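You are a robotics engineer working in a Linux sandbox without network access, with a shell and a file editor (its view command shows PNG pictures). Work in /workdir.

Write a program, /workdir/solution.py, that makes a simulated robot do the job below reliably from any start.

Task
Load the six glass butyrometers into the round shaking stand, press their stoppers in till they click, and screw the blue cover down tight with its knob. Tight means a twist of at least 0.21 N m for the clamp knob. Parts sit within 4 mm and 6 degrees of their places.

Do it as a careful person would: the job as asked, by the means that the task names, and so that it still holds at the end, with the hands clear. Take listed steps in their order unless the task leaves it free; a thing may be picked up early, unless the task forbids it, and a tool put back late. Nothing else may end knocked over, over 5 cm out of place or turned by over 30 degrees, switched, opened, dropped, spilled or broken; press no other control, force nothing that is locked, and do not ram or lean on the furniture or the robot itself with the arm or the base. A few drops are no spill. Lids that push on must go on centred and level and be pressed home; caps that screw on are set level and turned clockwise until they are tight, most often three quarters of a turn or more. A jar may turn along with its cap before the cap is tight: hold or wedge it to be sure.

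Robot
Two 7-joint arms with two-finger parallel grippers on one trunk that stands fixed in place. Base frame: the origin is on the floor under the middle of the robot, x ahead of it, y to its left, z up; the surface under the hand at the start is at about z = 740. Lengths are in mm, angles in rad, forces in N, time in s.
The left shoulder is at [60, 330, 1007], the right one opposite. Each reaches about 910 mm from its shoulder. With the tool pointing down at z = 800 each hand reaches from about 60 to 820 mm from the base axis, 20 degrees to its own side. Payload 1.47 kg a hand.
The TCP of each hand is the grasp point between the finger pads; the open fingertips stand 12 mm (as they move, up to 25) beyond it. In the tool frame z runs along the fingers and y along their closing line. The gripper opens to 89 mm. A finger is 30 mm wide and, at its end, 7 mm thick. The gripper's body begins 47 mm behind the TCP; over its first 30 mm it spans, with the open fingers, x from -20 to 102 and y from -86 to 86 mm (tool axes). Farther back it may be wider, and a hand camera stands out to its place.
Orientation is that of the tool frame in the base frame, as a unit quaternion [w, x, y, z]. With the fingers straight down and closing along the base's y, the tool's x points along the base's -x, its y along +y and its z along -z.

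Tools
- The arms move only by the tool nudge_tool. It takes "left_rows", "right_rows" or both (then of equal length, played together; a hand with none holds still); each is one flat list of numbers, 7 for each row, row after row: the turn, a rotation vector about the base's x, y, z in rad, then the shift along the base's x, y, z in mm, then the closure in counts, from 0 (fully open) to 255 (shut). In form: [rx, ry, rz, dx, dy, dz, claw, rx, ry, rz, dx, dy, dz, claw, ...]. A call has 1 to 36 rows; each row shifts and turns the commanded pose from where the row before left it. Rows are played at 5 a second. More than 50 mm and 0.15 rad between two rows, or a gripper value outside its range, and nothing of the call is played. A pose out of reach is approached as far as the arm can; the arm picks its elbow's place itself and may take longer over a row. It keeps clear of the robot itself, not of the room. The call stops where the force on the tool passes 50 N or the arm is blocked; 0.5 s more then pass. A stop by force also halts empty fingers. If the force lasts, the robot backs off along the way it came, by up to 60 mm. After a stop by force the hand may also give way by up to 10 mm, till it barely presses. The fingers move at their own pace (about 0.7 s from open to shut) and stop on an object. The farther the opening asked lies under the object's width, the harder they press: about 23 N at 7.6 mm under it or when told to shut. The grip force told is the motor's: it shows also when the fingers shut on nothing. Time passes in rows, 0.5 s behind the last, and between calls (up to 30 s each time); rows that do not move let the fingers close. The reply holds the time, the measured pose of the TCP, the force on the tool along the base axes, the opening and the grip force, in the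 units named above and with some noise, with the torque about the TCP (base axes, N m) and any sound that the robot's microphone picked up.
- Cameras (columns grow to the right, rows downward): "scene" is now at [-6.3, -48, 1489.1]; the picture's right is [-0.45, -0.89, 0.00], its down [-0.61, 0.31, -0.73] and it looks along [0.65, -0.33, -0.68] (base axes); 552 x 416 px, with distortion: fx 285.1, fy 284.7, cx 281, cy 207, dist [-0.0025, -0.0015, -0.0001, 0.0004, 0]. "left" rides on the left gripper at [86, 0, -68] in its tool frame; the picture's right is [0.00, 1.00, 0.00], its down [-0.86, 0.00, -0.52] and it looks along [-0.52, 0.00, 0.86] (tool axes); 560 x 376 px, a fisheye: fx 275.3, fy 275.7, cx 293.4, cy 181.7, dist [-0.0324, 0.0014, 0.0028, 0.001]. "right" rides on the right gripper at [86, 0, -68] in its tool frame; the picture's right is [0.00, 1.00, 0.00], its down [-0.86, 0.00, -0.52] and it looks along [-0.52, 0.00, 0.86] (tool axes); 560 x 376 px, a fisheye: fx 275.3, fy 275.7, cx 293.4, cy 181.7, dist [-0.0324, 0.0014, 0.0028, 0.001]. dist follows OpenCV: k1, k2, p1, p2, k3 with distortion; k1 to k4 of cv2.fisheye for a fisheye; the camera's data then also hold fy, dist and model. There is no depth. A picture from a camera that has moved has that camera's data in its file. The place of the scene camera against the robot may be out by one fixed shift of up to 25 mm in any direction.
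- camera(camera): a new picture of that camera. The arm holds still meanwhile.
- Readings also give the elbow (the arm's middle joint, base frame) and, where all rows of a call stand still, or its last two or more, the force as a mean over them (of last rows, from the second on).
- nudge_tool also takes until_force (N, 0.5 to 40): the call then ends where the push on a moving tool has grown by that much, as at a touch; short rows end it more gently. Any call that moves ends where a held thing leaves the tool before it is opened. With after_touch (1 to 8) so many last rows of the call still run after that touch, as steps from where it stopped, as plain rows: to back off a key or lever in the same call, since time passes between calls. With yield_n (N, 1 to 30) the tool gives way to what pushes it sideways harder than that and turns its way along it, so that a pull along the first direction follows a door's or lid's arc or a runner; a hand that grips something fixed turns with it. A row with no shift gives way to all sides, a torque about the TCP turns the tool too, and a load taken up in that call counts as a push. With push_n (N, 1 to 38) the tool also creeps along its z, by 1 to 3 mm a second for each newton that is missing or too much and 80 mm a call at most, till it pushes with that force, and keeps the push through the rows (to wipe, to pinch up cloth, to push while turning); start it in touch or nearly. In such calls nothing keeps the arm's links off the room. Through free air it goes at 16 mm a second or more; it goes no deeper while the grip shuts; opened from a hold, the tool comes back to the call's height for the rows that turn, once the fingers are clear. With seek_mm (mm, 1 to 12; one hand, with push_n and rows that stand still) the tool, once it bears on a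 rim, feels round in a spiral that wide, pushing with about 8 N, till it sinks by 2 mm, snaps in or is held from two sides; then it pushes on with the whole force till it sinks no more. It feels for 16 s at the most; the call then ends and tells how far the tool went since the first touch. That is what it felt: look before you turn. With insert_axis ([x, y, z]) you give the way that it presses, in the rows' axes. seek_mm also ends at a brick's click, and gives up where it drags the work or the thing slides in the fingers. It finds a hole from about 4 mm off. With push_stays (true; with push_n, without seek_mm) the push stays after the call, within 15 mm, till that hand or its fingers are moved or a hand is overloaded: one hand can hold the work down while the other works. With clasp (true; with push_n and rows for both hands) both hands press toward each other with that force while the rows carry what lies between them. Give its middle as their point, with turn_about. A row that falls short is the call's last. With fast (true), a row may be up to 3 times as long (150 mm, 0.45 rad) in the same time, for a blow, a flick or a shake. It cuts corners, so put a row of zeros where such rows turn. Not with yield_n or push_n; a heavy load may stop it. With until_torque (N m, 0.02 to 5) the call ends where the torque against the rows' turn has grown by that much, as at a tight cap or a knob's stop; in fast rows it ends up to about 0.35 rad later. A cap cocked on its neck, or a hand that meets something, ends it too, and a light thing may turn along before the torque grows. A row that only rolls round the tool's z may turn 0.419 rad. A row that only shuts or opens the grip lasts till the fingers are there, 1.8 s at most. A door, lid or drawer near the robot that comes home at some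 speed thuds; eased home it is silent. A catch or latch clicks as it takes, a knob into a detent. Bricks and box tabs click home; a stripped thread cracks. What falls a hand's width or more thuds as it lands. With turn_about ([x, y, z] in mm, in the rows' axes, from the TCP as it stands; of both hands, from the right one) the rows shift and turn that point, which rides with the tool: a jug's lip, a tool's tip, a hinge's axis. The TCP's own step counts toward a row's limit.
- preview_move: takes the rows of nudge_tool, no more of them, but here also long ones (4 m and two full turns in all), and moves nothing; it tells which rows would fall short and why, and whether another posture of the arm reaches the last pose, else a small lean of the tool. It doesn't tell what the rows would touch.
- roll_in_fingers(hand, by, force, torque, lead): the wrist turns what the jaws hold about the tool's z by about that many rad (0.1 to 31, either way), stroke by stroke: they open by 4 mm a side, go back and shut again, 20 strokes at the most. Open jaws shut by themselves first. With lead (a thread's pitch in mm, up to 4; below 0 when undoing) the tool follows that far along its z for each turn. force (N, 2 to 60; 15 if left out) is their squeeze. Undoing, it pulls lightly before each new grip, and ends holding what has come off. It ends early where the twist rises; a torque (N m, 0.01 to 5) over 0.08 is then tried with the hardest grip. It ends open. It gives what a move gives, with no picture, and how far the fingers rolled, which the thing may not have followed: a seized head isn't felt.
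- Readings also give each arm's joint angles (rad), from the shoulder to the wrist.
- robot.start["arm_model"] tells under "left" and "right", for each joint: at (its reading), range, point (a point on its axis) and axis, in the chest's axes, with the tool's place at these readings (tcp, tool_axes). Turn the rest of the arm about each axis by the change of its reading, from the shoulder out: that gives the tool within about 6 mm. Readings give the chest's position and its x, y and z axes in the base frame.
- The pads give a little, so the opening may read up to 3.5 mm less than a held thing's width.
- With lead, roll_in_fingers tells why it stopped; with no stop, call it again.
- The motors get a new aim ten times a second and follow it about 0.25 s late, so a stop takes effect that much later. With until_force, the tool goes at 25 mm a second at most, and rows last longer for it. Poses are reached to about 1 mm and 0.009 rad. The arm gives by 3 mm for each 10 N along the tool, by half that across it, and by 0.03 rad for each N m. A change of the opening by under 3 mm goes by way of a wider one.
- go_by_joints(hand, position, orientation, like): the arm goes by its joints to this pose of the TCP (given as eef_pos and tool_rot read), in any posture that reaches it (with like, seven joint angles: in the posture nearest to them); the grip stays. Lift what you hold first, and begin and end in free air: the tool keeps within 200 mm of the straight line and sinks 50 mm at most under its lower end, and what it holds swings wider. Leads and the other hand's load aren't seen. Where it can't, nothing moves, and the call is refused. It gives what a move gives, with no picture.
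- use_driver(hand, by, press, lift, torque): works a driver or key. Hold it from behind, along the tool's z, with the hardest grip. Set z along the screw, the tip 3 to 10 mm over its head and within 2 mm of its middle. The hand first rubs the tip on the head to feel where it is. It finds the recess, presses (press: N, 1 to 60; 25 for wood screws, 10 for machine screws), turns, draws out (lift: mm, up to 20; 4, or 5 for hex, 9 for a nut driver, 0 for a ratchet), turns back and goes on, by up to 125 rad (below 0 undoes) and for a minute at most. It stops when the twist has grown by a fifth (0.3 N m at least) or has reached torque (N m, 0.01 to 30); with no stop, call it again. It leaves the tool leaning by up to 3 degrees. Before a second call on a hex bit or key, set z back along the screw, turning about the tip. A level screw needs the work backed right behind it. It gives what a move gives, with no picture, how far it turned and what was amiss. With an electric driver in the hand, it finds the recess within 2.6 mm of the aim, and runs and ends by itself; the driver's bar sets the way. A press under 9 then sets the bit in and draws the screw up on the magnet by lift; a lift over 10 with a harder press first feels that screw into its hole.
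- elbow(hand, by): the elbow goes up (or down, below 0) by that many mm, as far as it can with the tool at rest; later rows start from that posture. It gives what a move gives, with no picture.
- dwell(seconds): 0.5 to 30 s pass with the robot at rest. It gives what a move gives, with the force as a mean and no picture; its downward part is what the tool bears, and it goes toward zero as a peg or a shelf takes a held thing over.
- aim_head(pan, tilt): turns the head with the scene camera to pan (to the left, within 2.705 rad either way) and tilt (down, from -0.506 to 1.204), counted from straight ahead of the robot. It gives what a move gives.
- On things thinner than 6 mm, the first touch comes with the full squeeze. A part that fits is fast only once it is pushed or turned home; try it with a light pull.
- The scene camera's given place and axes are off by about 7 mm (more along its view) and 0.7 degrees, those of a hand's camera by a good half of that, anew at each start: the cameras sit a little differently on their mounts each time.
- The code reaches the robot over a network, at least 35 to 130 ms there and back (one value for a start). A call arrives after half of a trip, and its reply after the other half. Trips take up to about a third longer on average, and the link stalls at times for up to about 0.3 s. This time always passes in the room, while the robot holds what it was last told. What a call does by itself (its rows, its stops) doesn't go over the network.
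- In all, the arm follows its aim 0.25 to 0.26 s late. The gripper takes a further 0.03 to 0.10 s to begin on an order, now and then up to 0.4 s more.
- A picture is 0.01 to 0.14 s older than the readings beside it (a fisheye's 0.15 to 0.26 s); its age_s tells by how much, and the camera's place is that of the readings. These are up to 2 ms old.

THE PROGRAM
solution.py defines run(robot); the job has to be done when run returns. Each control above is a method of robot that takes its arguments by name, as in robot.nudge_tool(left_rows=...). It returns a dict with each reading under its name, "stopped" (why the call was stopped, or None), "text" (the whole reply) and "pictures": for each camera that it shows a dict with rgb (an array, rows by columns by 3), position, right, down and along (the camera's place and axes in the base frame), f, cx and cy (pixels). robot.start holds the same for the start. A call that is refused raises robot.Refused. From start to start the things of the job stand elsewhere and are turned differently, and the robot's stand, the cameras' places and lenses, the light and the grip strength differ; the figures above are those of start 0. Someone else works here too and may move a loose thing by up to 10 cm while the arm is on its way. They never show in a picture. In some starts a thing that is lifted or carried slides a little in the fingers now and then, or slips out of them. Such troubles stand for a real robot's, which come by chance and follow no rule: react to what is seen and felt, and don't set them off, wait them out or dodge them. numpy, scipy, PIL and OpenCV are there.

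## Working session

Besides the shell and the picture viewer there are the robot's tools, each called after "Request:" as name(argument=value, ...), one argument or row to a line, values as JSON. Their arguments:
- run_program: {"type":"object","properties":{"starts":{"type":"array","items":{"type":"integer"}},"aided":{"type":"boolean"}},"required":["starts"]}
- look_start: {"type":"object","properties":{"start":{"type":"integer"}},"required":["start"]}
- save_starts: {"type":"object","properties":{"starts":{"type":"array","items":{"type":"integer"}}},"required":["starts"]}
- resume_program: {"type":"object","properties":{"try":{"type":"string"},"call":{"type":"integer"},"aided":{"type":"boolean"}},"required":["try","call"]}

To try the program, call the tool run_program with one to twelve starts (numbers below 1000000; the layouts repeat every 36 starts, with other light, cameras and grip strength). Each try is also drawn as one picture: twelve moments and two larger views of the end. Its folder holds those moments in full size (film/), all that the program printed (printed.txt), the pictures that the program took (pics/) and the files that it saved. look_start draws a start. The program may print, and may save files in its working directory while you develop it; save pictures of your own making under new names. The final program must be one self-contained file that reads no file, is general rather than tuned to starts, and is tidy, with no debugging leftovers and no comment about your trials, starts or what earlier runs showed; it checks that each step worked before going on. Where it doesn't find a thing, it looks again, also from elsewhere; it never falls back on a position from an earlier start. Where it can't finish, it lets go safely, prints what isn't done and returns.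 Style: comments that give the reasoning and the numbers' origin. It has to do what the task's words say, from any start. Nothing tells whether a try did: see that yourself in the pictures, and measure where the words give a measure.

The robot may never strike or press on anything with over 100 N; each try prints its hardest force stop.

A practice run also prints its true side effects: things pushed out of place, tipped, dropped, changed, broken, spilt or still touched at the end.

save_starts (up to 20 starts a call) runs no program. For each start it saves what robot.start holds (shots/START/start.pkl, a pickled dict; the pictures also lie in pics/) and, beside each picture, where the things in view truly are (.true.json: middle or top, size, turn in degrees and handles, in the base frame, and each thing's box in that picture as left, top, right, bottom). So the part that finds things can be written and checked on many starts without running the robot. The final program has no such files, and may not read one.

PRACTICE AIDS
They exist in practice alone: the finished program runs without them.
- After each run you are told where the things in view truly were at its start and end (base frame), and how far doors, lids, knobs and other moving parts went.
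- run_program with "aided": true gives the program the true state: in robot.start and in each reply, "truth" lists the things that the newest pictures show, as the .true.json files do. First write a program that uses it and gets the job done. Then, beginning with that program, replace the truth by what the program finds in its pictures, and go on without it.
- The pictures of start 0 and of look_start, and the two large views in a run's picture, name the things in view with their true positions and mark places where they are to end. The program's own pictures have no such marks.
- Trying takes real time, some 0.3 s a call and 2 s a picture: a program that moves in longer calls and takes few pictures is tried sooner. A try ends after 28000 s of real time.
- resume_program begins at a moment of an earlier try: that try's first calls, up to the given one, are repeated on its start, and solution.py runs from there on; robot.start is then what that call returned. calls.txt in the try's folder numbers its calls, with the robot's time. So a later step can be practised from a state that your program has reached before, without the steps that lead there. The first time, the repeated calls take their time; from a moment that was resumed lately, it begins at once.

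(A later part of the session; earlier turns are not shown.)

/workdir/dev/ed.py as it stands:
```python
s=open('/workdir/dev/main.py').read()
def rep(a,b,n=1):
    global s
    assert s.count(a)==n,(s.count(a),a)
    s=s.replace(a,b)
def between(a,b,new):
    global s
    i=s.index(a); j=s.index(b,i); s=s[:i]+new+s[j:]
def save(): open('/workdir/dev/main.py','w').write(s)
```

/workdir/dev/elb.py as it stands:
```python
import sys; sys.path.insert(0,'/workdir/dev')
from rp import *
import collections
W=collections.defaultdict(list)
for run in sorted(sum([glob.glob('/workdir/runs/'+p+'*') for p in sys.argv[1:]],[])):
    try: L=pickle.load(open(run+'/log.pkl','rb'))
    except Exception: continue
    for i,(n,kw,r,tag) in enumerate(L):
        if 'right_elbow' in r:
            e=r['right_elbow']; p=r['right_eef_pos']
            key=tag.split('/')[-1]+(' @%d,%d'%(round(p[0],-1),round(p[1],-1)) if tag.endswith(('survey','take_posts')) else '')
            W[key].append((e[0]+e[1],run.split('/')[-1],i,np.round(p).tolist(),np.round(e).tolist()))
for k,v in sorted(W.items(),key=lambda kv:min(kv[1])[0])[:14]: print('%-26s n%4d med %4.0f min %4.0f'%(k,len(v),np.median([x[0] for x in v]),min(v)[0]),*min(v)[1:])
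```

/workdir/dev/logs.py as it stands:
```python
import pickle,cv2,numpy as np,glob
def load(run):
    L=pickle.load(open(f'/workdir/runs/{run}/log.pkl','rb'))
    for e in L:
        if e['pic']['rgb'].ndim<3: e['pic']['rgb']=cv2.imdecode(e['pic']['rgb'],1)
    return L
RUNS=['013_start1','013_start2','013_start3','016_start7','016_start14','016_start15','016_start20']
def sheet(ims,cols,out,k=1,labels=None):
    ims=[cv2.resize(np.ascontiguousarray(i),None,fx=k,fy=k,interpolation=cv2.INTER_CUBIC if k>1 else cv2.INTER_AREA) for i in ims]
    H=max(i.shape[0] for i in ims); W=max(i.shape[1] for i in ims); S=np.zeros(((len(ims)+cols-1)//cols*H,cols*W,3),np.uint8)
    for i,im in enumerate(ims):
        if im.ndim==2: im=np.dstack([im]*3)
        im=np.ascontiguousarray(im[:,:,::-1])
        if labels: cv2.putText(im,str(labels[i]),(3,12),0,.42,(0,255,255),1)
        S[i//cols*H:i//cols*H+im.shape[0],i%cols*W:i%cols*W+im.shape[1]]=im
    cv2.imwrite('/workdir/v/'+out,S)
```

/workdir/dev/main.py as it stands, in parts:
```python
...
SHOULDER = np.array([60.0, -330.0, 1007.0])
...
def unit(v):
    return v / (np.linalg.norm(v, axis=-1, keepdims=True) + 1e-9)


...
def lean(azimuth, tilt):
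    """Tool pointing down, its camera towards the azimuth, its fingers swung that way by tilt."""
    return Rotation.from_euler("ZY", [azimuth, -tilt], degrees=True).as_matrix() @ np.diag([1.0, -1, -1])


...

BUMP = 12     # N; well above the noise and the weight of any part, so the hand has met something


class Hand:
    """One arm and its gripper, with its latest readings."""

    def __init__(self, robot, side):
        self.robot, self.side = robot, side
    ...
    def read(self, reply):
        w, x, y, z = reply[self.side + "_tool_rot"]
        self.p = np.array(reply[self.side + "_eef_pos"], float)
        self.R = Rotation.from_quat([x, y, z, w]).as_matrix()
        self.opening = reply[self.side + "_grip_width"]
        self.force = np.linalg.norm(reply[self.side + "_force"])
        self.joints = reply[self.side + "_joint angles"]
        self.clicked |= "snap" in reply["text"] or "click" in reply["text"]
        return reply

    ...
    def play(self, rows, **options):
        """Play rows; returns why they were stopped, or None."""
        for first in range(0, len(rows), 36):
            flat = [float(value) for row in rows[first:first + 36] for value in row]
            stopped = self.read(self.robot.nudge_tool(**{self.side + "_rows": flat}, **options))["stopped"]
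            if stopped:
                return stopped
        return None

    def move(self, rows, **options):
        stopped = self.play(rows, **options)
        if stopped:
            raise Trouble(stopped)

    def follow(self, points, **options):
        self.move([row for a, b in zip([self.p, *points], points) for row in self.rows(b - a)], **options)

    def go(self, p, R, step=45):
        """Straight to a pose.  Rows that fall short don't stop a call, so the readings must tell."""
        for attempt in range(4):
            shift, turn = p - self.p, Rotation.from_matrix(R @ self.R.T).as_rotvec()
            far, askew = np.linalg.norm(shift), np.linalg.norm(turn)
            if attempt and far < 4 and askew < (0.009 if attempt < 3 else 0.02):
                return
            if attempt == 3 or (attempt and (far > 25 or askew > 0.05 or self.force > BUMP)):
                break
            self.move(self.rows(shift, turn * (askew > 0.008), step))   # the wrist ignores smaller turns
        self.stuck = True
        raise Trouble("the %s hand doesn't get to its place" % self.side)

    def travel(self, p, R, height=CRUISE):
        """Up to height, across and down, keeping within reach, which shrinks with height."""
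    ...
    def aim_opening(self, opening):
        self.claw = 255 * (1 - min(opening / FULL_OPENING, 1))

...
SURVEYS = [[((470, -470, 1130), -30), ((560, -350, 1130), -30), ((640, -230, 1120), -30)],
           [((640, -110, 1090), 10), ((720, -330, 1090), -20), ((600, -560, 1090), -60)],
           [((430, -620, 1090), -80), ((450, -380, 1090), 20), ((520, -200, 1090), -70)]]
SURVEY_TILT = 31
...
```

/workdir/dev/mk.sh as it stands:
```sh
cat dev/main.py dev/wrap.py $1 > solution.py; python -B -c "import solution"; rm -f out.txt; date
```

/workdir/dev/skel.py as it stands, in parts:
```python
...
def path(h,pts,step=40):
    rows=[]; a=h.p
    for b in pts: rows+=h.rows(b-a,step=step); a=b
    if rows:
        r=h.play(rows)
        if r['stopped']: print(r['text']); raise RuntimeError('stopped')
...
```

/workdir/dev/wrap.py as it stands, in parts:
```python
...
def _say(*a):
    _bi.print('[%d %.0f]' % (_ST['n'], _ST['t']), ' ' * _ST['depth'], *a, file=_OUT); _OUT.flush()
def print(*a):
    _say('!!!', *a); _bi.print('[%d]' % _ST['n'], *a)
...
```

```bash
cd /workdir && cat dev/rp.py; cat dev/inject.py; cat dev/x4.py; cat dev/ev.py
```

```text
# helpers to read the wrapper's logs
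import pickle,cv2,numpy as np,sys,glob
sys.path.insert(0,'/workdir/dev')
from logs import sheet
from scipy.spatial.transform import Rotation
np.set_printoptions(suppress=True,linewidth=220,precision=2)
def rawlog(run):
    L=pickle.load(open(f'/workdir/runs/{run}/log.pkl','rb'))
    for n,kw,r,tag in L:
        for p in r['pictures'].values(): p['rgb']=cv2.imdecode(p['rgb'],1)
    return L
def shots(run):
    L=rawlog(run); out=[]; last=None
    for i,(n,kw,r,tag) in enumerate(L):
        if n=='camera':
            s=kw['camera']; w,x,y,z=last[s+'_tool_rot']; w2,x2,y2,z2=last['right_tool_rot']
            out.append(dict(i=i,tag=tag,side=s,pic=r['pictures'][s],p=np.array(last[s+'_eef_pos']),R=Rotation.from_quat([x,y,z,w]).as_matrix(),w=last[s+'_grip_width'],truth=r.get('truth'),rp=np.array(last['right_eef_pos']),rR=Rotation.from_quat([x2,y2,z2,w2]).as_matrix()))
        else: last=r
    return out
class Replay:
    class Refused(Exception): pass
    def __init__(s,L): s.L=L; s.i=0; s.start=L[0][2]
    def __getattr__(s,n):
        def call(**kw):
            s.i+=1
            assert s.L[s.i][0]==n,(s.i,n,s.L[s.i][0]); return s.L[s.i][2]
        return call
def calibrated(run):
    import main,re
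    t=[l for l in open(f'/workdir/runs/{run}/out.txt') if '= calibrate' in l][-1]
    v=[np.array(x.split(),float) for x in re.findall(r'\[([-\d\. e]+)\]',t)[-3:]]
    cam=main.Camera(); cam.mount=np.r_[v[0],v[1]/1000]; S=shots(run)
    for s in S: s['cam']=cam if s['side']=='right' else main.Camera()
    cam.cast=main.colour_cast([mk(s) for s in S[:3]]); return S
def mk(s):
    import main
    return main.View(s['pic'],s['cam'],s['p'],s['R'],s['w'])

# ======== fault injection (development only) ========
_LAYOUTS = {0: [655.0, -402.0, -162.0], 1: [664.0, -402.0, -121.0], 2: [662.0, -412.0, -162.0], 3: [675.0, -410.0, -128.0], 4: [663.0, -368.0, -120.0], 5: [682.0, -418.0, -157.0], 6: [670.0, -383.0, -142.0], 7: [661.0, -418.0, -109.0], 8: [681.0, -445.0, -133.0], 9: [691.0, -426.0, -147.0], 10: [650.0, -379.0, -145.0], 11: [635.0, -390.0, -124.0], 12: [697.0, -411.0, -150.0], 13: [695.0, -421.0, -150.0], 14: [711.0, -432.0, -143.0], 15: [655.0, -370.0, -121.0], 16: [637.0, -399.0, -125.0], 17: [654.0, -396.0, -139.0], 18: [651.0, -391.0, -140.0], 19: [679.0, -397.0, -152.0], 20: [718.0, -400.0, -136.0], 21: [654.0, -389.0, -138.0], 22: [707.0, -418.0, -130.0], 23: [659.0, -373.0, -141.0], 24: [664.0, -378.0, -135.0], 25: [713.0, -417.0, -127.0], 26: [655.0, -426.0, -139.0], 27: [675.0, -413.0, -161.0], 28: [643.0, -385.0, -101.0], 29: [650.0, -370.0, -149.0], 30: [660.0, -394.0, -153.0], 31: [652.0, -401.0, -157.0], 32: [673.0, -396.0, -160.0], 33: [649.0, -385.0, -103.0], 34: [671.0, -410.0, -125.0], 35: [660.0, -414.0, -151.0]}
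def _layout(robot):
    t = [t for t in robot.start['truth'] if t['name'] == 'shaking stand'][0]
    return min(_LAYOUTS, key=lambda k: np.linalg.norm(np.subtract(_LAYOUTS[k], [*t['centre'][:2], t['yaw']])))
def _let_go(J, extra=7):
    h = J.hand; h.aim_opening(J.load.width + extra); h.play(h.rows([0, 0, 0]) + h.rows([0, 0, 60], step=25) + h.rows([0, 0, 0]) * 5); h.set_opening(0)
def f_lean(heading):
    def f(J):
        h = J.hand; h.rise(10); pivot = np.array([*J.load.place[:2], RACK]) - h.p
        h.play(h.rows([0, 0, 0], np.radians(20) * np.cross(UP, Job.level(np.radians(heading)))), turn_about=[float(x) for x in pivot])
        h.set_opening(J.load.width + 20); h.rise(60); h.set_opening(0)
    return f
def f_drop(rise, dx=0, dy=0):
    def f(J):
        J.hand.play(J.hand.rows([dx, dy, rise], step=25)); _let_go(J)
    return f
def f_table(height, tilt_by=0):
    def f(J):
        h = J.hand; xy = J.bare_places(np.array([540., -320]))[0]; R = h.R
        if tilt_by: R = lean(np.degrees(np.arctan2(R[1, 0], R[0, 0])), np.degrees(np.arccos(-R[2, 2])) + tilt_by)
        J.carry(xy, TABLE + height, R); _let_go(J)
    return f
def f_lay(azimuth):
    def f(J):
        h = J.hand; kind = J.load.kind; J.set_down(J.load.place, J.load.orientation)
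        xy = h.p[:2] + (h.R @ [0, 0, 16])[:2]; xy = J._last_xy
        R, = choose_leans([J.spot(xy, kind.top - kind.depth, 60)], kind.width + 14, [60]); _pick0(J, kind, xy, R)
        J.carry(J.bare_places(np.array([555., -250]))[0], TABLE + kind.width / 2 + 16, lean(azimuth, -30)); J.lower(TABLE + kind.width / 2 - 4, 2, 3)
        h.set_opening(kind.width + 14); h.rise(50); h.set_opening(0)
    return f
_pick0 = Job.pick; _PLAN = []; _COUNT = {}
def _pick(J, kind, xy, R):
    _pick0(J, kind, xy, R); J._last_xy = J.load.place[:2]
    n = _COUNT[kind] = _COUNT.get(kind, 0) + 1
    for k, m, f in _PLAN:
        if k is kind and m == n:
            _say('INJECT', kind.name, f.__qualname__.split('.')[0]); f(J); J.check_grip()
Job.pick = _pick
def _run(robot):
    k = _layout(robot); _say('layout', k)
    for item in _SCENARIOS.get(k, []):
        item() if callable(item) else _PLAN.append(item)
    Job(robot).run()
def crank(tilt):
    def f():
        old = Job.knob_lean
        Job.knob_lean = lambda J: (old(J)[0], tilt)
    return f
def tangle():
    old = Job.take_step
    def once(J):
        Job.take_step = old; h = J.hand
        for xy in ((995, -3), (943, 93), (989, 127)):
            for az in (-100, -20, 60):
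                h.travel(within_reach([*xy, 845], lean(az, 0)), lean(az, 0))
        h.stuck = True; raise Trouble('injected')
    Job.take_step = once
_SCENARIOS = {
 9: [(STOPPER, 1, f_drop(25)), (STOPPER, 4, f_drop(35))],
 22: [tangle, (KNOB, 1, f_lay(50))],
 25: [(STOPPER, 2, f_drop(40)), (KNOB, 1, f_lay(-100))],
 7: [(STOPPER, 1, f_drop(33)), (STOPPER, 3, f_drop(21)), (STOPPER, 5, f_drop(12))],
 15: [(STOPPER, 1, f_drop(50)), (STOPPER, 3, f_drop(26)), (STOPPER, 6, f_drop(38))],
}
from rp import *
import re
for run in sorted(glob.glob('/workdir/runs/'+sys.argv[1]+'*'),key=lambda r:(r.split('/')[-1][:3],int(r.split('start')[-1]))):
    L=pickle.load(open(run+'/log.pkl','rb')); seen={}; out=[]
    for i,(n,kw,r,tag) in enumerate(L):
        for t in r.get('truth') or []:
            k=t['name']
            if k in('shaking stand','stand cover','clamp knob'):
                if k in seen and np.linalg.norm(np.subtract(t['centre'],seen[k][1]['centre']))>6 and t['foot_top_z'][0]<742 and seen[k][1]['foot_top_z'][0]<742:
                    out.append('MOVED %s %d..%d %s %s->%s yaw %d->%d hand %s'%(k,seen[k][0],i,tag,seen[k][1]['centre'][:2],t['centre'][:2],seen[k][1]['yaw'],t['yaw'],r.get('right_eef_pos')))
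                seen[k]=(i,t)
    txt=open(run+'/out.txt').read().split('\n')
    for l in txt:
        if '!!!' in l and 'Done' not in l: out.append(l[:110])
        if 'seek_mm' in l: out.append('seek '+l.split(']')[0]+'] '+l.split('|')[1][:40]+l.split('|')[2][:30]+' '+l[-24:])
        m=re.search(r'= measure_load (\w+) top \[(.*?)\] w (\S+) TRUE \[(.*?)\] \[(.*?)\] tilt (\d+)',l)
        if m:
            top=np.array(m[2].split(),float); ft=np.array(m[5].split(','),float); c=np.array(m[4].split(','),float)
            if m[1]=='False' or int(m[6])>2 or abs(top[2]-ft[1])>2.5 or np.linalg.norm(top[:2]-c[:2])>3: out.append('load '+l.split(']')[0]+'] %s w%s err %s tilt %s'%(m[1],m[3],(top-[*c[:2],ft[1]]).round(1),m[6]))
        m=re.search(r'= lower_tube (\S+)',l)
        if m and abs(float(m[1]))>1.8: out.append(l.strip())
    print(run.split('/')[-1],'Done' if 'Done:' in '\n'.join(txt) else 'FAILED'); [print('    ',o) for o in out]
```

```bash
cd /workdir && python dev/elb.py 02; ls runs/029_start9; cat runs/029_start9/*.txt | grep -i -n "wall" | head; python - <<'E'
import sys; sys.path.insert(0,'dev')
from rp import *
L=pickle.load(open('runs/029_start9/log.pkl','rb'))
for i,(n,kw,r,tag) in enumerate(L):
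    if 'right_elbow' in r and (r.get('stopped') and 'block' in r['stopped']): print(i,r['text'][:900]); break
last=None
for j in range(i-110,i+3):
    n,kw,r,tag=L[j]
    if 'right_elbow' in r and n!='dwell':
        w,x,y,z=r['right_tool_rot']; R=Rotation.from_quat([x,y,z,w]).as_matrix()
        print(j,tag[-30:],np.round(r['right_eef_pos']),'az%d t%d'%(np.degrees(np.arctan2(R[1,0],R[0,0])),np.degrees(np.arccos(-R[2,2]))),np.round(r['right_elbow']),r['right_joint angles'])
E
```

```text
close_views                n2548 med   95 min -591 025_start11 326 [158.0, -62.0, 846.0] [-234.0, -357.0, 1047.0]
free_hand                  n 106 med   71 min -554 029_start9 321 [442.0, -516.0, 1096.0] [-72.0, -482.0, 1231.0]
survey @440,-520           n   3 med -551 min -554 029_start9 320 [442.0, -516.0, 1096.0] [-75.0, -479.0, 1224.0]
withdraw                   n  87 med  -45 min -548 029_start9 322 [436.0, -507.0, 1099.0] [-80.0, -468.0, 1231.0]
survey @450,-380           n 133 med -107 min -542 029_start22 476 [450.0, -380.0, 1091.0] [-86.0, -456.0, 1236.0]
survey @440,-530           n   2 med -541 min -541 029_start9 295 [441.0, -526.0, 1094.0] [-74.0, -468.0, 1236.0]
survey @440,-510           n   3 med -537 min -541 029_start9 244 [440.0, -511.0, 1093.0] [-78.0, -463.0, 1235.0]
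survey @470,-470           n 343 med -131 min -531 029_start9 272 [469.0, -473.0, 1129.0] [-46.0, -486.0, 1237.0]
stopper_heights            n 242 med  -29 min -486 026_start5 326 [585.0, -453.0, 1046.0] [22.0, -509.0, 1241.0]
pick                       n7063 med   47 min -470 029_start9 171 [441.0, -505.0, 1038.0] [-42.0, -428.0, 1268.0]
load_tube                  n1494 med  -40 min -466 029_start9 183 [443.0, -506.0, 1080.0] [-36.0, -431.0, 1270.0]
grip                       n1980 med   92 min -459 029_start9 176 [441.0, -505.0, 966.0] [-29.0, -430.0, 1273.0]
survey @430,-620           n 141 med   76 min -453 029_start9 290 [430.0, -618.0, 1088.0] [-13.0, -440.0, 1276.0]
survey @560,-350           n 335 med  -99 min -367 029_start9 276 [562.0, -350.0, 1130.0] [49.0, -416.0, 1293.0]
calls.txt
film
film.png
log.pkl
out.txt
pics
printed.txt
solution.py
242 t: 352.1
left_eef_pos: [539.0, 270.8, 1068.8]
left_tool_rot: [0.612, 0.356, 0.355, -0.61]
left_force: [0.5, 0.0, 0.9]
left_torque: [0.03, -0.01, 0.05]
left_grip_width: 88.5
left_grip_force: 0.0
left_joint angles: [-0.225, 0.574, -0.209, 1.948, 1.66, 2.306, 0.747]
left_elbow: [255.4, 384.9, 1223.7]
right_eef_pos: [440.5, -510.6, 1093.0]
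right_tool_rot: [0.09, 0.915, -0.299, 0.254]
right_force: [0.1, -0.3, 0.6]
right_torque: [0.03, 0.0, 0.0]
right_grip_width: 89.1
right_grip_force: 0.0
right_joint angles: [-2.555, 0.824, 2.463, 2.354, -0.897, 1.124, 0.864]
right_elbow: [-77.3, -460.0, 1237.2]
right joints allow a turn about the tool's z of: [2.443, -4.189]
the right forearm leant on something, up to 42 N
chest position: [0.0, 0.1, 1007.1]
chest axes: [[1.0, 0.0, 0.0], [0.0, 1.0, 0.0], [0.0, 0.0, 1.0]]
head pan, tilt: [-0.649, 0.67]
hardest press of base, trunk or arm so far: 39 N
stops so 
132 /load_tube/carry_tube [ 594. -508. 1078.] az4 t10 [ 185. -298. 1275.] [-2.482, -0.367, 1.908, 1.559, 0.461, 1.325, -0.698]
133 /load_tube/carry_tube [ 648. -400. 1077.] az30 t9 [ 210. -276. 1254.] [-2.545, -0.463, 2.108, 1.372, 0.534, 1.422, -0.944]
136 /load_tube/lower_tube [ 645. -401. 1077.] az30 t9 [ 212. -280. 1258.] [-2.538, -0.454, 2.103, 1.384, 0.527, 1.419, -0.946]
137 /load_tube/lower_tube/lower [ 644. -401.  979.] az30 t9 [ 212. -267. 1254.] [-2.478, -0.48, 2.122, 1.646, 0.579, 1.164, -1.018]
138 /load_tube/lower_tube [ 645. -402.  980.] az30 t9 [ 212. -267. 1254.] [-2.484, -0.483, 2.124, 1.641, 0.581, 1.168, -1.019]
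139 /load_tube/lower_tube/lower [ 645. -402.  949.] az30 t9 [ 218. -260. 1249.] [-2.484, -0.515, 2.138, 1.695, 0.623, 1.103, -1.052]
140 /load_tube/lower_tube/lower [ 645. -402.  942.] az30 t9 [ 219. -260. 1244.] [-2.484, -0.525, 2.142, 1.705, 0.637, 1.089, -1.063]
141 /load_tube [ 645. -402.  942.] az30 t9 [ 219. -260. 1244.] [-2.484, -0.525, 2.142, 1.705, 0.637, 1.089, -1.061]
142 /load_tube [ 642. -402.  980.] az30 t9 [ 214. -262. 1253.] [-2.459, -0.485, 2.094, 1.651, 0.592, 1.171, -1.028]
143 /load_tube/pick [ 644. -402. 1036.] az30 t9 [ 210. -271. 1258.] [-2.468, -0.468, 2.056, 1.517, 0.562, 1.311, -0.99]
144 /load_tube/pick [ 495. -555. 1044.] az-19 t14 [ 115. -258. 1291.] [-1.7, -0.363, 1.059, 2.051, 0.45, 1.056, -0.464]
145 /load_tube/pick [ 495. -559. 1040.] az-19 t14 [ 120. -257. 1288.] [-1.733, -0.367, 1.084, 2.054, 0.461, 1.049, -0.48]
146 /load_tube/pick [ 496. -554.  988.] az-19 t14 [ 119. -267. 1294.] [-1.733, -0.318, 1.157, 2.173, 0.452, 0.888, -0.464]
147 /load_tube/pick [ 494. -558.  988.] az-19 t14 [ 117. -269. 1292.] [-1.737, -0.312, 1.15, 2.171, 0.447, 0.888, -0.471]
150 /load_tube/pick/grip [ 495. -558.  964.] az-19 t15 [ 121. -278. 1295.] [-1.778, -0.29, 1.216, 2.22, 0.452, 0.81, -0.473]
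151 /load_tube/pick/grip [ 493. -561.  942.] az-19 t15 [ 122. -292. 1294.] [-1.82, -0.236, 1.278, 2.26, 0.414, 0.728, -0.456]
152 /load_tube/pick/grip [ 496. -557.  943.] az-19 t15 [ 125. -289. 1293.] [-1.815, -0.239, 1.281, 2.257, 0.414, 0.731, -0.445]
153 /load_tube/pick/grip [ 495. -558.  944.] az-19 t15 [ 125. -289. 1293.] [-1.813, -0.239, 1.278, 2.257, 0.414, 0.731, -0.449]
154 /load_tube/pick/grip [ 495. -558.  944.] az-19 t15 [ 125. -289. 1293.] [-1.813, -0.237, 1.278, 2.257, 0.414, 0.731, -0.449]
155 /load_tube/pick [ 495. -560.  968.] az-19 t15 [ 120. -278. 1294.] [-1.761, -0.281, 1.197, 2.213, 0.436, 0.813, -0.464]
156 /load_tube [ 496. -561. 1081.] az-19 t15 [ 118. -257. 1291.] [-1.737, -0.365, 1.052, 1.944, 0.438, 1.155, -0.461]
159 /load_tube/carry_tube [ 593. -518. 1080.] az4 t14 [ 116. -423. 1285.] [-1.508, 0.293, 1.293, 1.662, -0.209, 1.154, -0.286]
160 /load_tube/carry_tube [ 693. -478. 1081.] az30 t14 [ 225. -464. 1213.] [-0.897, 0.709, 1.079, 1.091, -0.489, 1.419, -0.524]
163 /load_tube/lower_tube [ 693. -476. 1079.] az30 t15 [ 224. -465. 1215.] [-0.904, 0.705, 1.082, 1.11, -0.487, 1.407, -0.52]
164 /load_tube/lower_tube/lower [ 694. -476.  980.] az30 t14 [ 215. -490. 1209.] [-1.012, 0.738, 1.077, 1.407, -0.531, 1.14, -0.485]
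165 /load_tube/lower_tube [ 694. -477.  982.] az29 t14 [ 215. -490. 1209.] [-1.014, 0.737, 1.079, 1.405, -0.529, 1.143, -0.485]
166 /load_tube/lower_tube/lower [ 692. -477.  951.] az29 t14 [ 214. -497. 1198.] [-1.033, 0.768, 1.077, 1.466, -0.571, 1.077, -0.466]
167 /load_tube/lower_tube/lower [ 693. -477.  944.] az30 t14 [ 214. -499. 1200.] [-1.03, 0.773, 1.068, 1.48, -0.574, 1.059, -0.464]
168 /load_tube [ 693. -477.  944.] az30 t14 [ 214. -499. 1200.] [-1.03, 0.773, 1.068, 1.478, -0.574, 1.059, -0.464]
169 /load_tube [ 692. -476.  982.] az30 t14 [ 210. -488. 1207.] [-1.021, 0.735, 1.086, 1.414, -0.532, 1.141, -0.483]
170 /load_tube/pick [ 691. -478. 1044.] az29 t14 [ 216. -475. 1216.] [-0.972, 0.698, 1.089, 1.253, -0.485, 1.297, -0.511]
171 /load_tube/pick [ 441. -505. 1038.] az-20 t15 [ -42. -428. 1268.] [-2.621, 0.607, 2.36, 2.285, -0.506, 1.087, 0.318]
172 /load_tube/pick [ 444. -504.  986.] az-20 t15 [ -31. -428. 1274.] [-2.616, 0.562, 2.288, 2.396, -0.539, 0.927, 0.332]
173 /load_tube/pick [ 442. -504.  987.] az-20 t15 [ -31. -429. 1273.] [-2.621, 0.572, 2.295, 2.4, -0.543, 0.934, 0.333]
176 /load_tube/pick/grip [ 441. -505.  966.] az-19 t14 [ -29. -430. 1273.] [-2.613, 0.555, 2.253, 2.442, -0.564, 0.871, 0.339]
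177 /load_tube/pick/grip [ 442. -504.  966.] az-20 t15 [ -26. -429. 1271.] [-2.609, 0.552, 2.253, 2.442, -0.564, 0.866, 0.344]
178 /load_tube/pick/grip [ 441. -505.  965.] az-20 t15 [ -28. -430. 1276.] [-2.611, 0.552, 2.25, 2.445, -0.565, 0.864, 0.342]
179 /load_tube/pick/grip [ 443. -504.  943.] az-19 t15 [ -18. -426. 1279.] [-2.608, 0.506, 2.217, 2.484, -0.565, 0.782, 0.335]
180 /load_tube/pick/grip [ 441. -505.  943.] az-20 t15 [ -18. -425. 1279.] [-2.613, 0.513, 2.22, 2.485, -0.569, 0.787, 0.337]
181 /load_tube/pick/grip [ 441. -505.  943.] az-20 t15 [ -18. -425. 1279.] [-2.613, 0.513, 2.22, 2.485, -0.569, 0.787, 0.337]
182 /load_tube/pick [ 442. -505.  968.] az-19 t15 [ -28. -425. 1273.] [-2.615, 0.555, 2.257, 2.438, -0.56, 0.874, 0.337]
183 /load_tube [ 443. -506. 1080.] az-19 t15 [ -36. -431. 1270.] [-2.609, 0.599, 2.396, 2.171, -0.471, 1.196, 0.298]
186 /load_tube/carry_tube [ 543. -478. 1078.] az-24 t15 [  67. -378. 1299.] [-2.409, 0.204, 2.217, 1.923, -0.253, 1.096, 0.321]
187 /load_tube/carry_tube [ 647. -452. 1082.] az-30 t15 [ 187. -297. 1275.] [-2.529, -0.33, 2.187, 1.522, 0.222, 1.166, 0.185]
190 /load_tube/lower_tube [ 646. -453. 1079.] az-30 t15 [ 184. -294. 1278.] [-2.525, -0.328, 2.185, 1.532, 0.222, 1.159, 0.182]
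191 /load_tube/lower_tube [ 647. -452. 1078.] az-30 t15 [ 185. -294. 1275.] [-2.525, -0.33, 2.187, 1.532, 0.223, 1.157, 0.183]
192 /load_tube/lower_tube [ 646. -453. 1081.] az-30 t15 [ 186. -295. 1273.] [-2.525, -0.328, 2.183, 1.529, 0.223, 1.162, 0.182]
193 /load_tube/lower_tube [ 647. -452. 1079.] az-30 t15 [ 185. -294. 1271.] [-2.525, -0.332, 2.183, 1.529, 0.225, 1.159, 0.182]
194 /load_tube/lower_tube [ 646. -454. 1080.] az-30 t15 [ 183. -293. 1271.] [-2.524, -0.328, 2.182, 1.532, 0.223, 1.159, 0.18]
195 /load_tube/lower_tube [ 647. -452. 1079.] az-30 t15 [ 184. -295. 1275.] [-2.524, -0.333, 2.182, 1.527, 0.227, 1.161, 0.182]
196 /load_tube/lower_tube/lower [ 647. -452.  980.] az-30 t15 [ 196. -284. 1269.] [-2.505, -0.38, 2.204, 1.77, 0.291, 0.895, 0.147]
197 /load_tube/lower_tube [ 648. -452.  982.] az-30 t15 [ 196. -281. 1267.] [-2.506, -0.382, 2.204, 1.761, 0.293, 0.902, 0.145]
198 /load_tube/lower_tube [ 646. -452.  981.] az-30 t15 [ 196. -283. 1269.] [-2.503, -0.377, 2.201, 1.77, 0.29, 0.899, 0.145]
199 /load_tube/lower_tube/lower [ 645. -453.  952.] az-30 t15 [ 202. -280. 1262.] [-2.531, -0.398, 2.243, 1.822, 0.311, 0.824, 0.133]
200 /load_tube/lower_tube/lower [ 645. -453.  943.] az-30 t15 [ 204. -277. 1264.] [-2.532, -0.41, 2.246, 1.836, 0.33, 0.801, 0.122]
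201 /load_tube [ 646. -453.  943.] az-30 t14 [ 205. -278. 1260.] [-2.538, -0.415, 2.25, 1.827, 0.335, 0.815, 0.119]
202 /load_tube [ 647. -452.  982.] az-30 t14 [ 198. -285. 1266.] [-2.508, -0.387, 2.201, 1.754, 0.302, 0.915, 0.138]
203 /fit_stopper/pick [ 649. -454. 1041.] az-30 t14 [ 189. -289. 1270.] [-2.52, -0.354, 2.189, 1.618, 0.257, 1.066, 0.164]
204 /fit_stopper/pick [ 717. -245. 1042.] az-20 t15 [ 232. -236. 1227.] [-2.449, -0.599, 2.351, 1.243, 0.326, 1.211, 0.319]
205 /fit_stopper/pick [ 718. -241.  830.] az-19 t15 [ 261. -201. 1187.] [-2.436, -0.784, 2.459, 1.585, 0.489, 0.721, 0.243]
206 /fit_stopper/pick [ 718. -244.  833.] az-19 t15 [ 259. -205. 1189.] [-2.438, -0.778, 2.456, 1.587, 0.487, 0.726, 0.237]
209 /fit_stopper/pick/grip [ 719. -248.  812.] az-19 t15 [ 268. -207. 1181.] [-2.471, -0.801, 2.499, 1.593, 0.485, 0.679, 0.236]
210 /fit_stopper/pick/grip [ 717. -244.  810.] az-19 t15 [ 267. -204. 1179.] [-2.464, -0.803, 2.499, 1.599, 0.487, 0.675, 0.241]
211 /fit_stopper/pick/grip [ 718. -244.  788.] az-19 t15 [ 275. -200. 1172.] [-2.477, -0.845, 2.517, 1.593, 0.513, 0.641, 0.229]
212 /fit_stopper/pick/grip [ 717. -244.  788.] az-19 t15 [ 274. -201. 1171.] [-2.477, -0.843, 2.517, 1.6, 0.517, 0.637, 0.225]
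213 /fit_stopper/pick/grip [ 718. -246.  789.] az-19 t15 [ 274. -201. 1171.] [-2.477, -0.843, 2.517, 1.595, 0.515, 0.641, 0.223]
214 /fit_stopper/pick/grip [ 718. -245.  788.] az-19 t15 [ 273. -202. 1166.] [-2.477, -0.843, 2.517, 1.597, 0.515, 0.641, 0.223]
215 /fit_stopper/pick [ 718. -245.  814.] az-19 t15 [ 268. -202. 1180.] [-2.456, -0.805, 2.482, 1.592, 0.499, 0.689, 0.23]
216 /fit_stopper [ 719. -245.  837.] az-19 t15 [ 260. -206. 1188.] [-2.438, -0.775, 2.45, 1.578, 0.483, 0.738, 0.237]
217 /fit_stopper [ 717. -245.  900.] az-19 t15 [ 245. -212. 1211.] [-2.41, -0.684, 2.4, 1.543, 0.415, 0.855, 0.271]
218 /fit_stopper [ 717. -245.  900.] az-19 t15 [ 245. -212. 1211.] [-2.41, -0.684, 2.4, 1.543, 0.415, 0.855, 0.271]
219 /free_hand [ 718. -244.  930.] az-19 t15 [ 238. -214. 1215.] [-2.402, -0.661, 2.37, 1.494, 0.401, 0.927, 0.278]
220 /survey [ 720. -244. 1037.] az-19 t15 [ 235. -230. 1223.] [-2.438, -0.618, 2.328, 1.241, 0.356, 1.204, 0.305]
221 /survey [ 469. -472. 1133.] az-30 t30 [ -48. -467. 1246.] [-2.433, 0.764, 2.477, 2.218, -0.812, 1.169, 0.792]
224 /survey [ 561. -350. 1129.] az-30 t30 [  45. -407. 1296.] [-2.215, 0.367, 2.435, 2.011, -0.675, 1.07, 0.962]
227 /survey [ 638. -230. 1117.] az-30 t30 [ 126. -288. 1295.] [-2.058, -0.105, 2.311, 1.691, -0.353, 1.016, 0.93]
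230 /survey [ 641. -110. 1090.] az10 t30 [ 130. -283. 1290.] [-2.149, -0.122, 2.506, 1.775, -0.052, 0.74, 0.234]
233 /survey [ 719. -331. 1091.] az-19 t30 [ 183. -275. 1275.] [-2.436, -0.33, 2.365, 1.573, 0.061, 0.819, 0.332]
236 /survey [ 600. -560. 1089.] az-60 t31 [ 135. -324. 1295.] [-2.363, -0.12, 2.021, 1.798, -0.314, 0.895, 0.88]
239 /survey [ 430. -620. 1089.] az-80 t31 [ -13. -425. 1279.] [-2.567, 0.504, 2.304, 2.11, -0.918, 1.264, 1.398]
242 /survey [ 440. -511. 1093.] az-35 t31 [ -77. -460. 1237.] [-2.555, 0.824, 2.463, 2.354, -0.897, 1.124, 0.864]
243 /free_hand [ 440. -512. 1093.] az-35 t31 [ -75. -460. 1237.] [-2.557, 0.827, 2.461, 2.354, -0.899, 1.126, 0.862]
244 /survey [ 440. -511. 1093.] az-35 t31 [ -78. -463. 1235.] [-2.557, 0.827, 2.461, 2.354, -0.899, 1.126, 0.862]
```

View /workdir/start0/pics/000_scene.png

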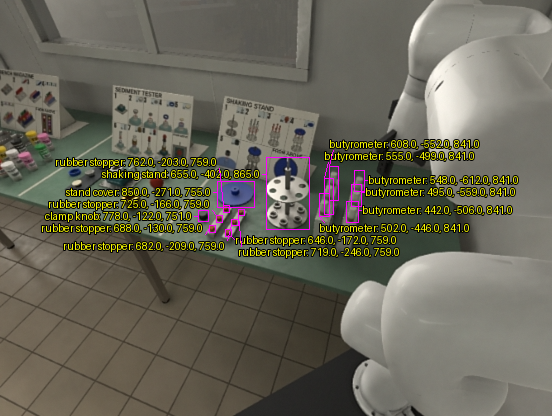

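```bash
cd /workdir && cp dev/main.py dev/main_v4.py && cd dev && python - <<'E'
exec(open('ed.py').read())
rep('''BUMP = 12     # N; well above the noise and the weight of any part, so the hand has met something
''','''BUMP = 12     # N; well above the noise and the weight of any part, so the hand has met something
# The table stands in a corner of the room, at 45 degrees to the robot.  An elbow that
# is 190 mm nearer to the side wall than the right shoulder has the forearm against it.
TO_WALL = unit(np.array([-1.0, -1, 0]))
ELBOW_LIMIT = 150
ELBOW_STEP = 50   # about the most that one row moves it
''')
rep('''        self.joints = reply[self.side + "_joint angles"]
''','''        self.joints = reply[self.side + "_joint angles"]
        self.elbow_room = ELBOW_LIMIT - (reply[self.side + "_elbow"] - SHOULDER) @ TO_WALL
''')
rep('''    def follow(self, points, **options):''','''    def sweep(self, rows):
        """A long move.  The robot places the elbow without regard to the room, so it goes
        only as far at a time as is safe, and an elbow that swings out is raised back in."""
        while rows:
            if self.elbow_room < 2 * ELBOW_STEP:
                self.read(self.robot.elbow(hand=self.side, by=100))
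            count = max(1, int(self.elbow_room // ELBOW_STEP))
            self.move(rows[:count])
            rows = rows[count:]

    def follow(self, points, **options):''')
rep('''            self.move(self.rows(shift, turn * (askew > 0.008), step))   # the wrist ignores smaller turns''','''            self.sweep(self.rows(shift, turn * (askew > 0.008), step))   # the wrist ignores smaller turns''')
rep('''            if stopped:
                return stopped
        return None
''','''            if stopped:
                self.stuck |= "blocked" in stopped
                return stopped
        return None
''')
save()
E
cat > x5.py <<'E'

def _run(robot):
    robot.start.setdefault('arm_model', None)
    h = Hand(robot, 'right'); h.aim_opening(89)
    old = h.read
    def read(r):
        old(r); _say('  ', np.round(h.p), np.round(r['right_elbow']), round(h.elbow_room), r['right_joint angles'], [l for l in r['text'].split('\n') if 'lean' in l or 'elbow ' in l]); return r
    h.read = read
    for rep in range(2):
        for poses in SURVEYS:
            for p, az in poses:
                _say('pose', p, az); h.travel(np.array(p, float), lean(az, SURVEY_TILT))
        _say('tube'); h.travel(np.array([441., -505, 1040]), lean(-20, 15))
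        _say('far'); h.travel(np.array([720., -244, 1040]), lean(-20, 15))
E
cd .. && sh dev/mk.sh dev/x5.py; sed -n 218,224p runs/029_start9/calls.txt | cut -c1-150
```

```text
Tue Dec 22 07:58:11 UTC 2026
218 317.9 s nudge_tool
219 319.7 s nudge_tool
220 321.1 s nudge_tool
221 323.4 s nudge_tool
222 324.6 s dwell
223 324.7 s camera
224 326.9 s nudge_tool
```

Request:
resume_program(
  try="029_start9",
  call=220,
  aided=true,
)

```text
start 9: the program ran to its end; ended at 524 s after 187 calls; force stops 0; side effects: none; picture: runs/030_start9/film.png
truly, at the start (base frame, mm): shaking stand middle [691.0, -426.0, 865.0], turned -147.0 degrees; butyrometer middle [502.0, -446.0, 841.0], turned -135.0 degrees; butyrometer middle [442.0, -506.0, 841.0], turned -135.0 degrees; butyrometer middle [555.0, -499.0, 841.0], turned -135.0 degrees; butyrometer middle [495.0, -559.0, 841.0], turned -135.0 degrees; butyrometer middle [608.0, -552.0, 841.0], turned -135.0 degrees; butyrometer middle [548.0, -612.0, 841.0], turned -135.0 degrees; stand cover middle [867.0, -249.0, 755.0], turned -138.0 degrees; rubber stopper middle [646.0, -172.0, 759.0], turned -135.0 degrees; rubber stopper middle [688.0, -130.0, 759.0], turned -135.0 degrees; rubber stopper middle [682.0, -209.0, 759.0], turned -135.0 degrees; rubber stopper middle [725.0, -166.0, 759.0], turned -135.0 degrees; rubber stopper middle [719.0, -246.0, 759.0], turned -135.0 degrees; rubber stopper middle [762.0, -203.0, 759.0], turned -135.0 degrees; clamp knob middle [720.0, -91.0, 751.0], turned -136.0 degrees
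truly, at the end (base frame, mm): shaking stand middle [691.0, -426.0, 865.0], turned -147.0 degrees; butyrometer middle [688.0, -374.0, 841.0], turned -145.0 degrees; butyrometer middle [648.0, -454.0, 841.0], turned -145.0 degrees; butyrometer middle [737.0, -450.0, 841.0], turned -145.0 degrees; butyrometer middle [694.0, -478.0, 841.0], turned -85.0 degrees; butyrometer middle [734.0, -397.0, 841.0], turned -175.0 degrees; butyrometer middle [645.0, -403.0, 841.0], turned -85.0 degrees; stand cover middle [867.0, -249.0, 755.0], turned -138.0 degrees; rubber stopper middle [646.0, -172.0, 759.0], turned -135.0 degrees; rubber stopper middle [688.0, -130.0, 759.0], turned -135.0 degrees; rubber stopper middle [682.0, -209.0, 759.0], turned -135.0 degrees; rubber stopper middle [725.0, -166.0, 759.0], turned -135.0 degrees; rubber stopper middle [684.0, -283.0, 753.0], turned 45.0 degrees; rubber stopper middle [762.0, -203.0, 759.0], turned -135.0 degrees; clamp knob middle [720.0, -91.0, 751.0], turned -136.0 degrees; leaflet middle [1007.0, -441.0, 873.0], turned -141.0 degrees
```

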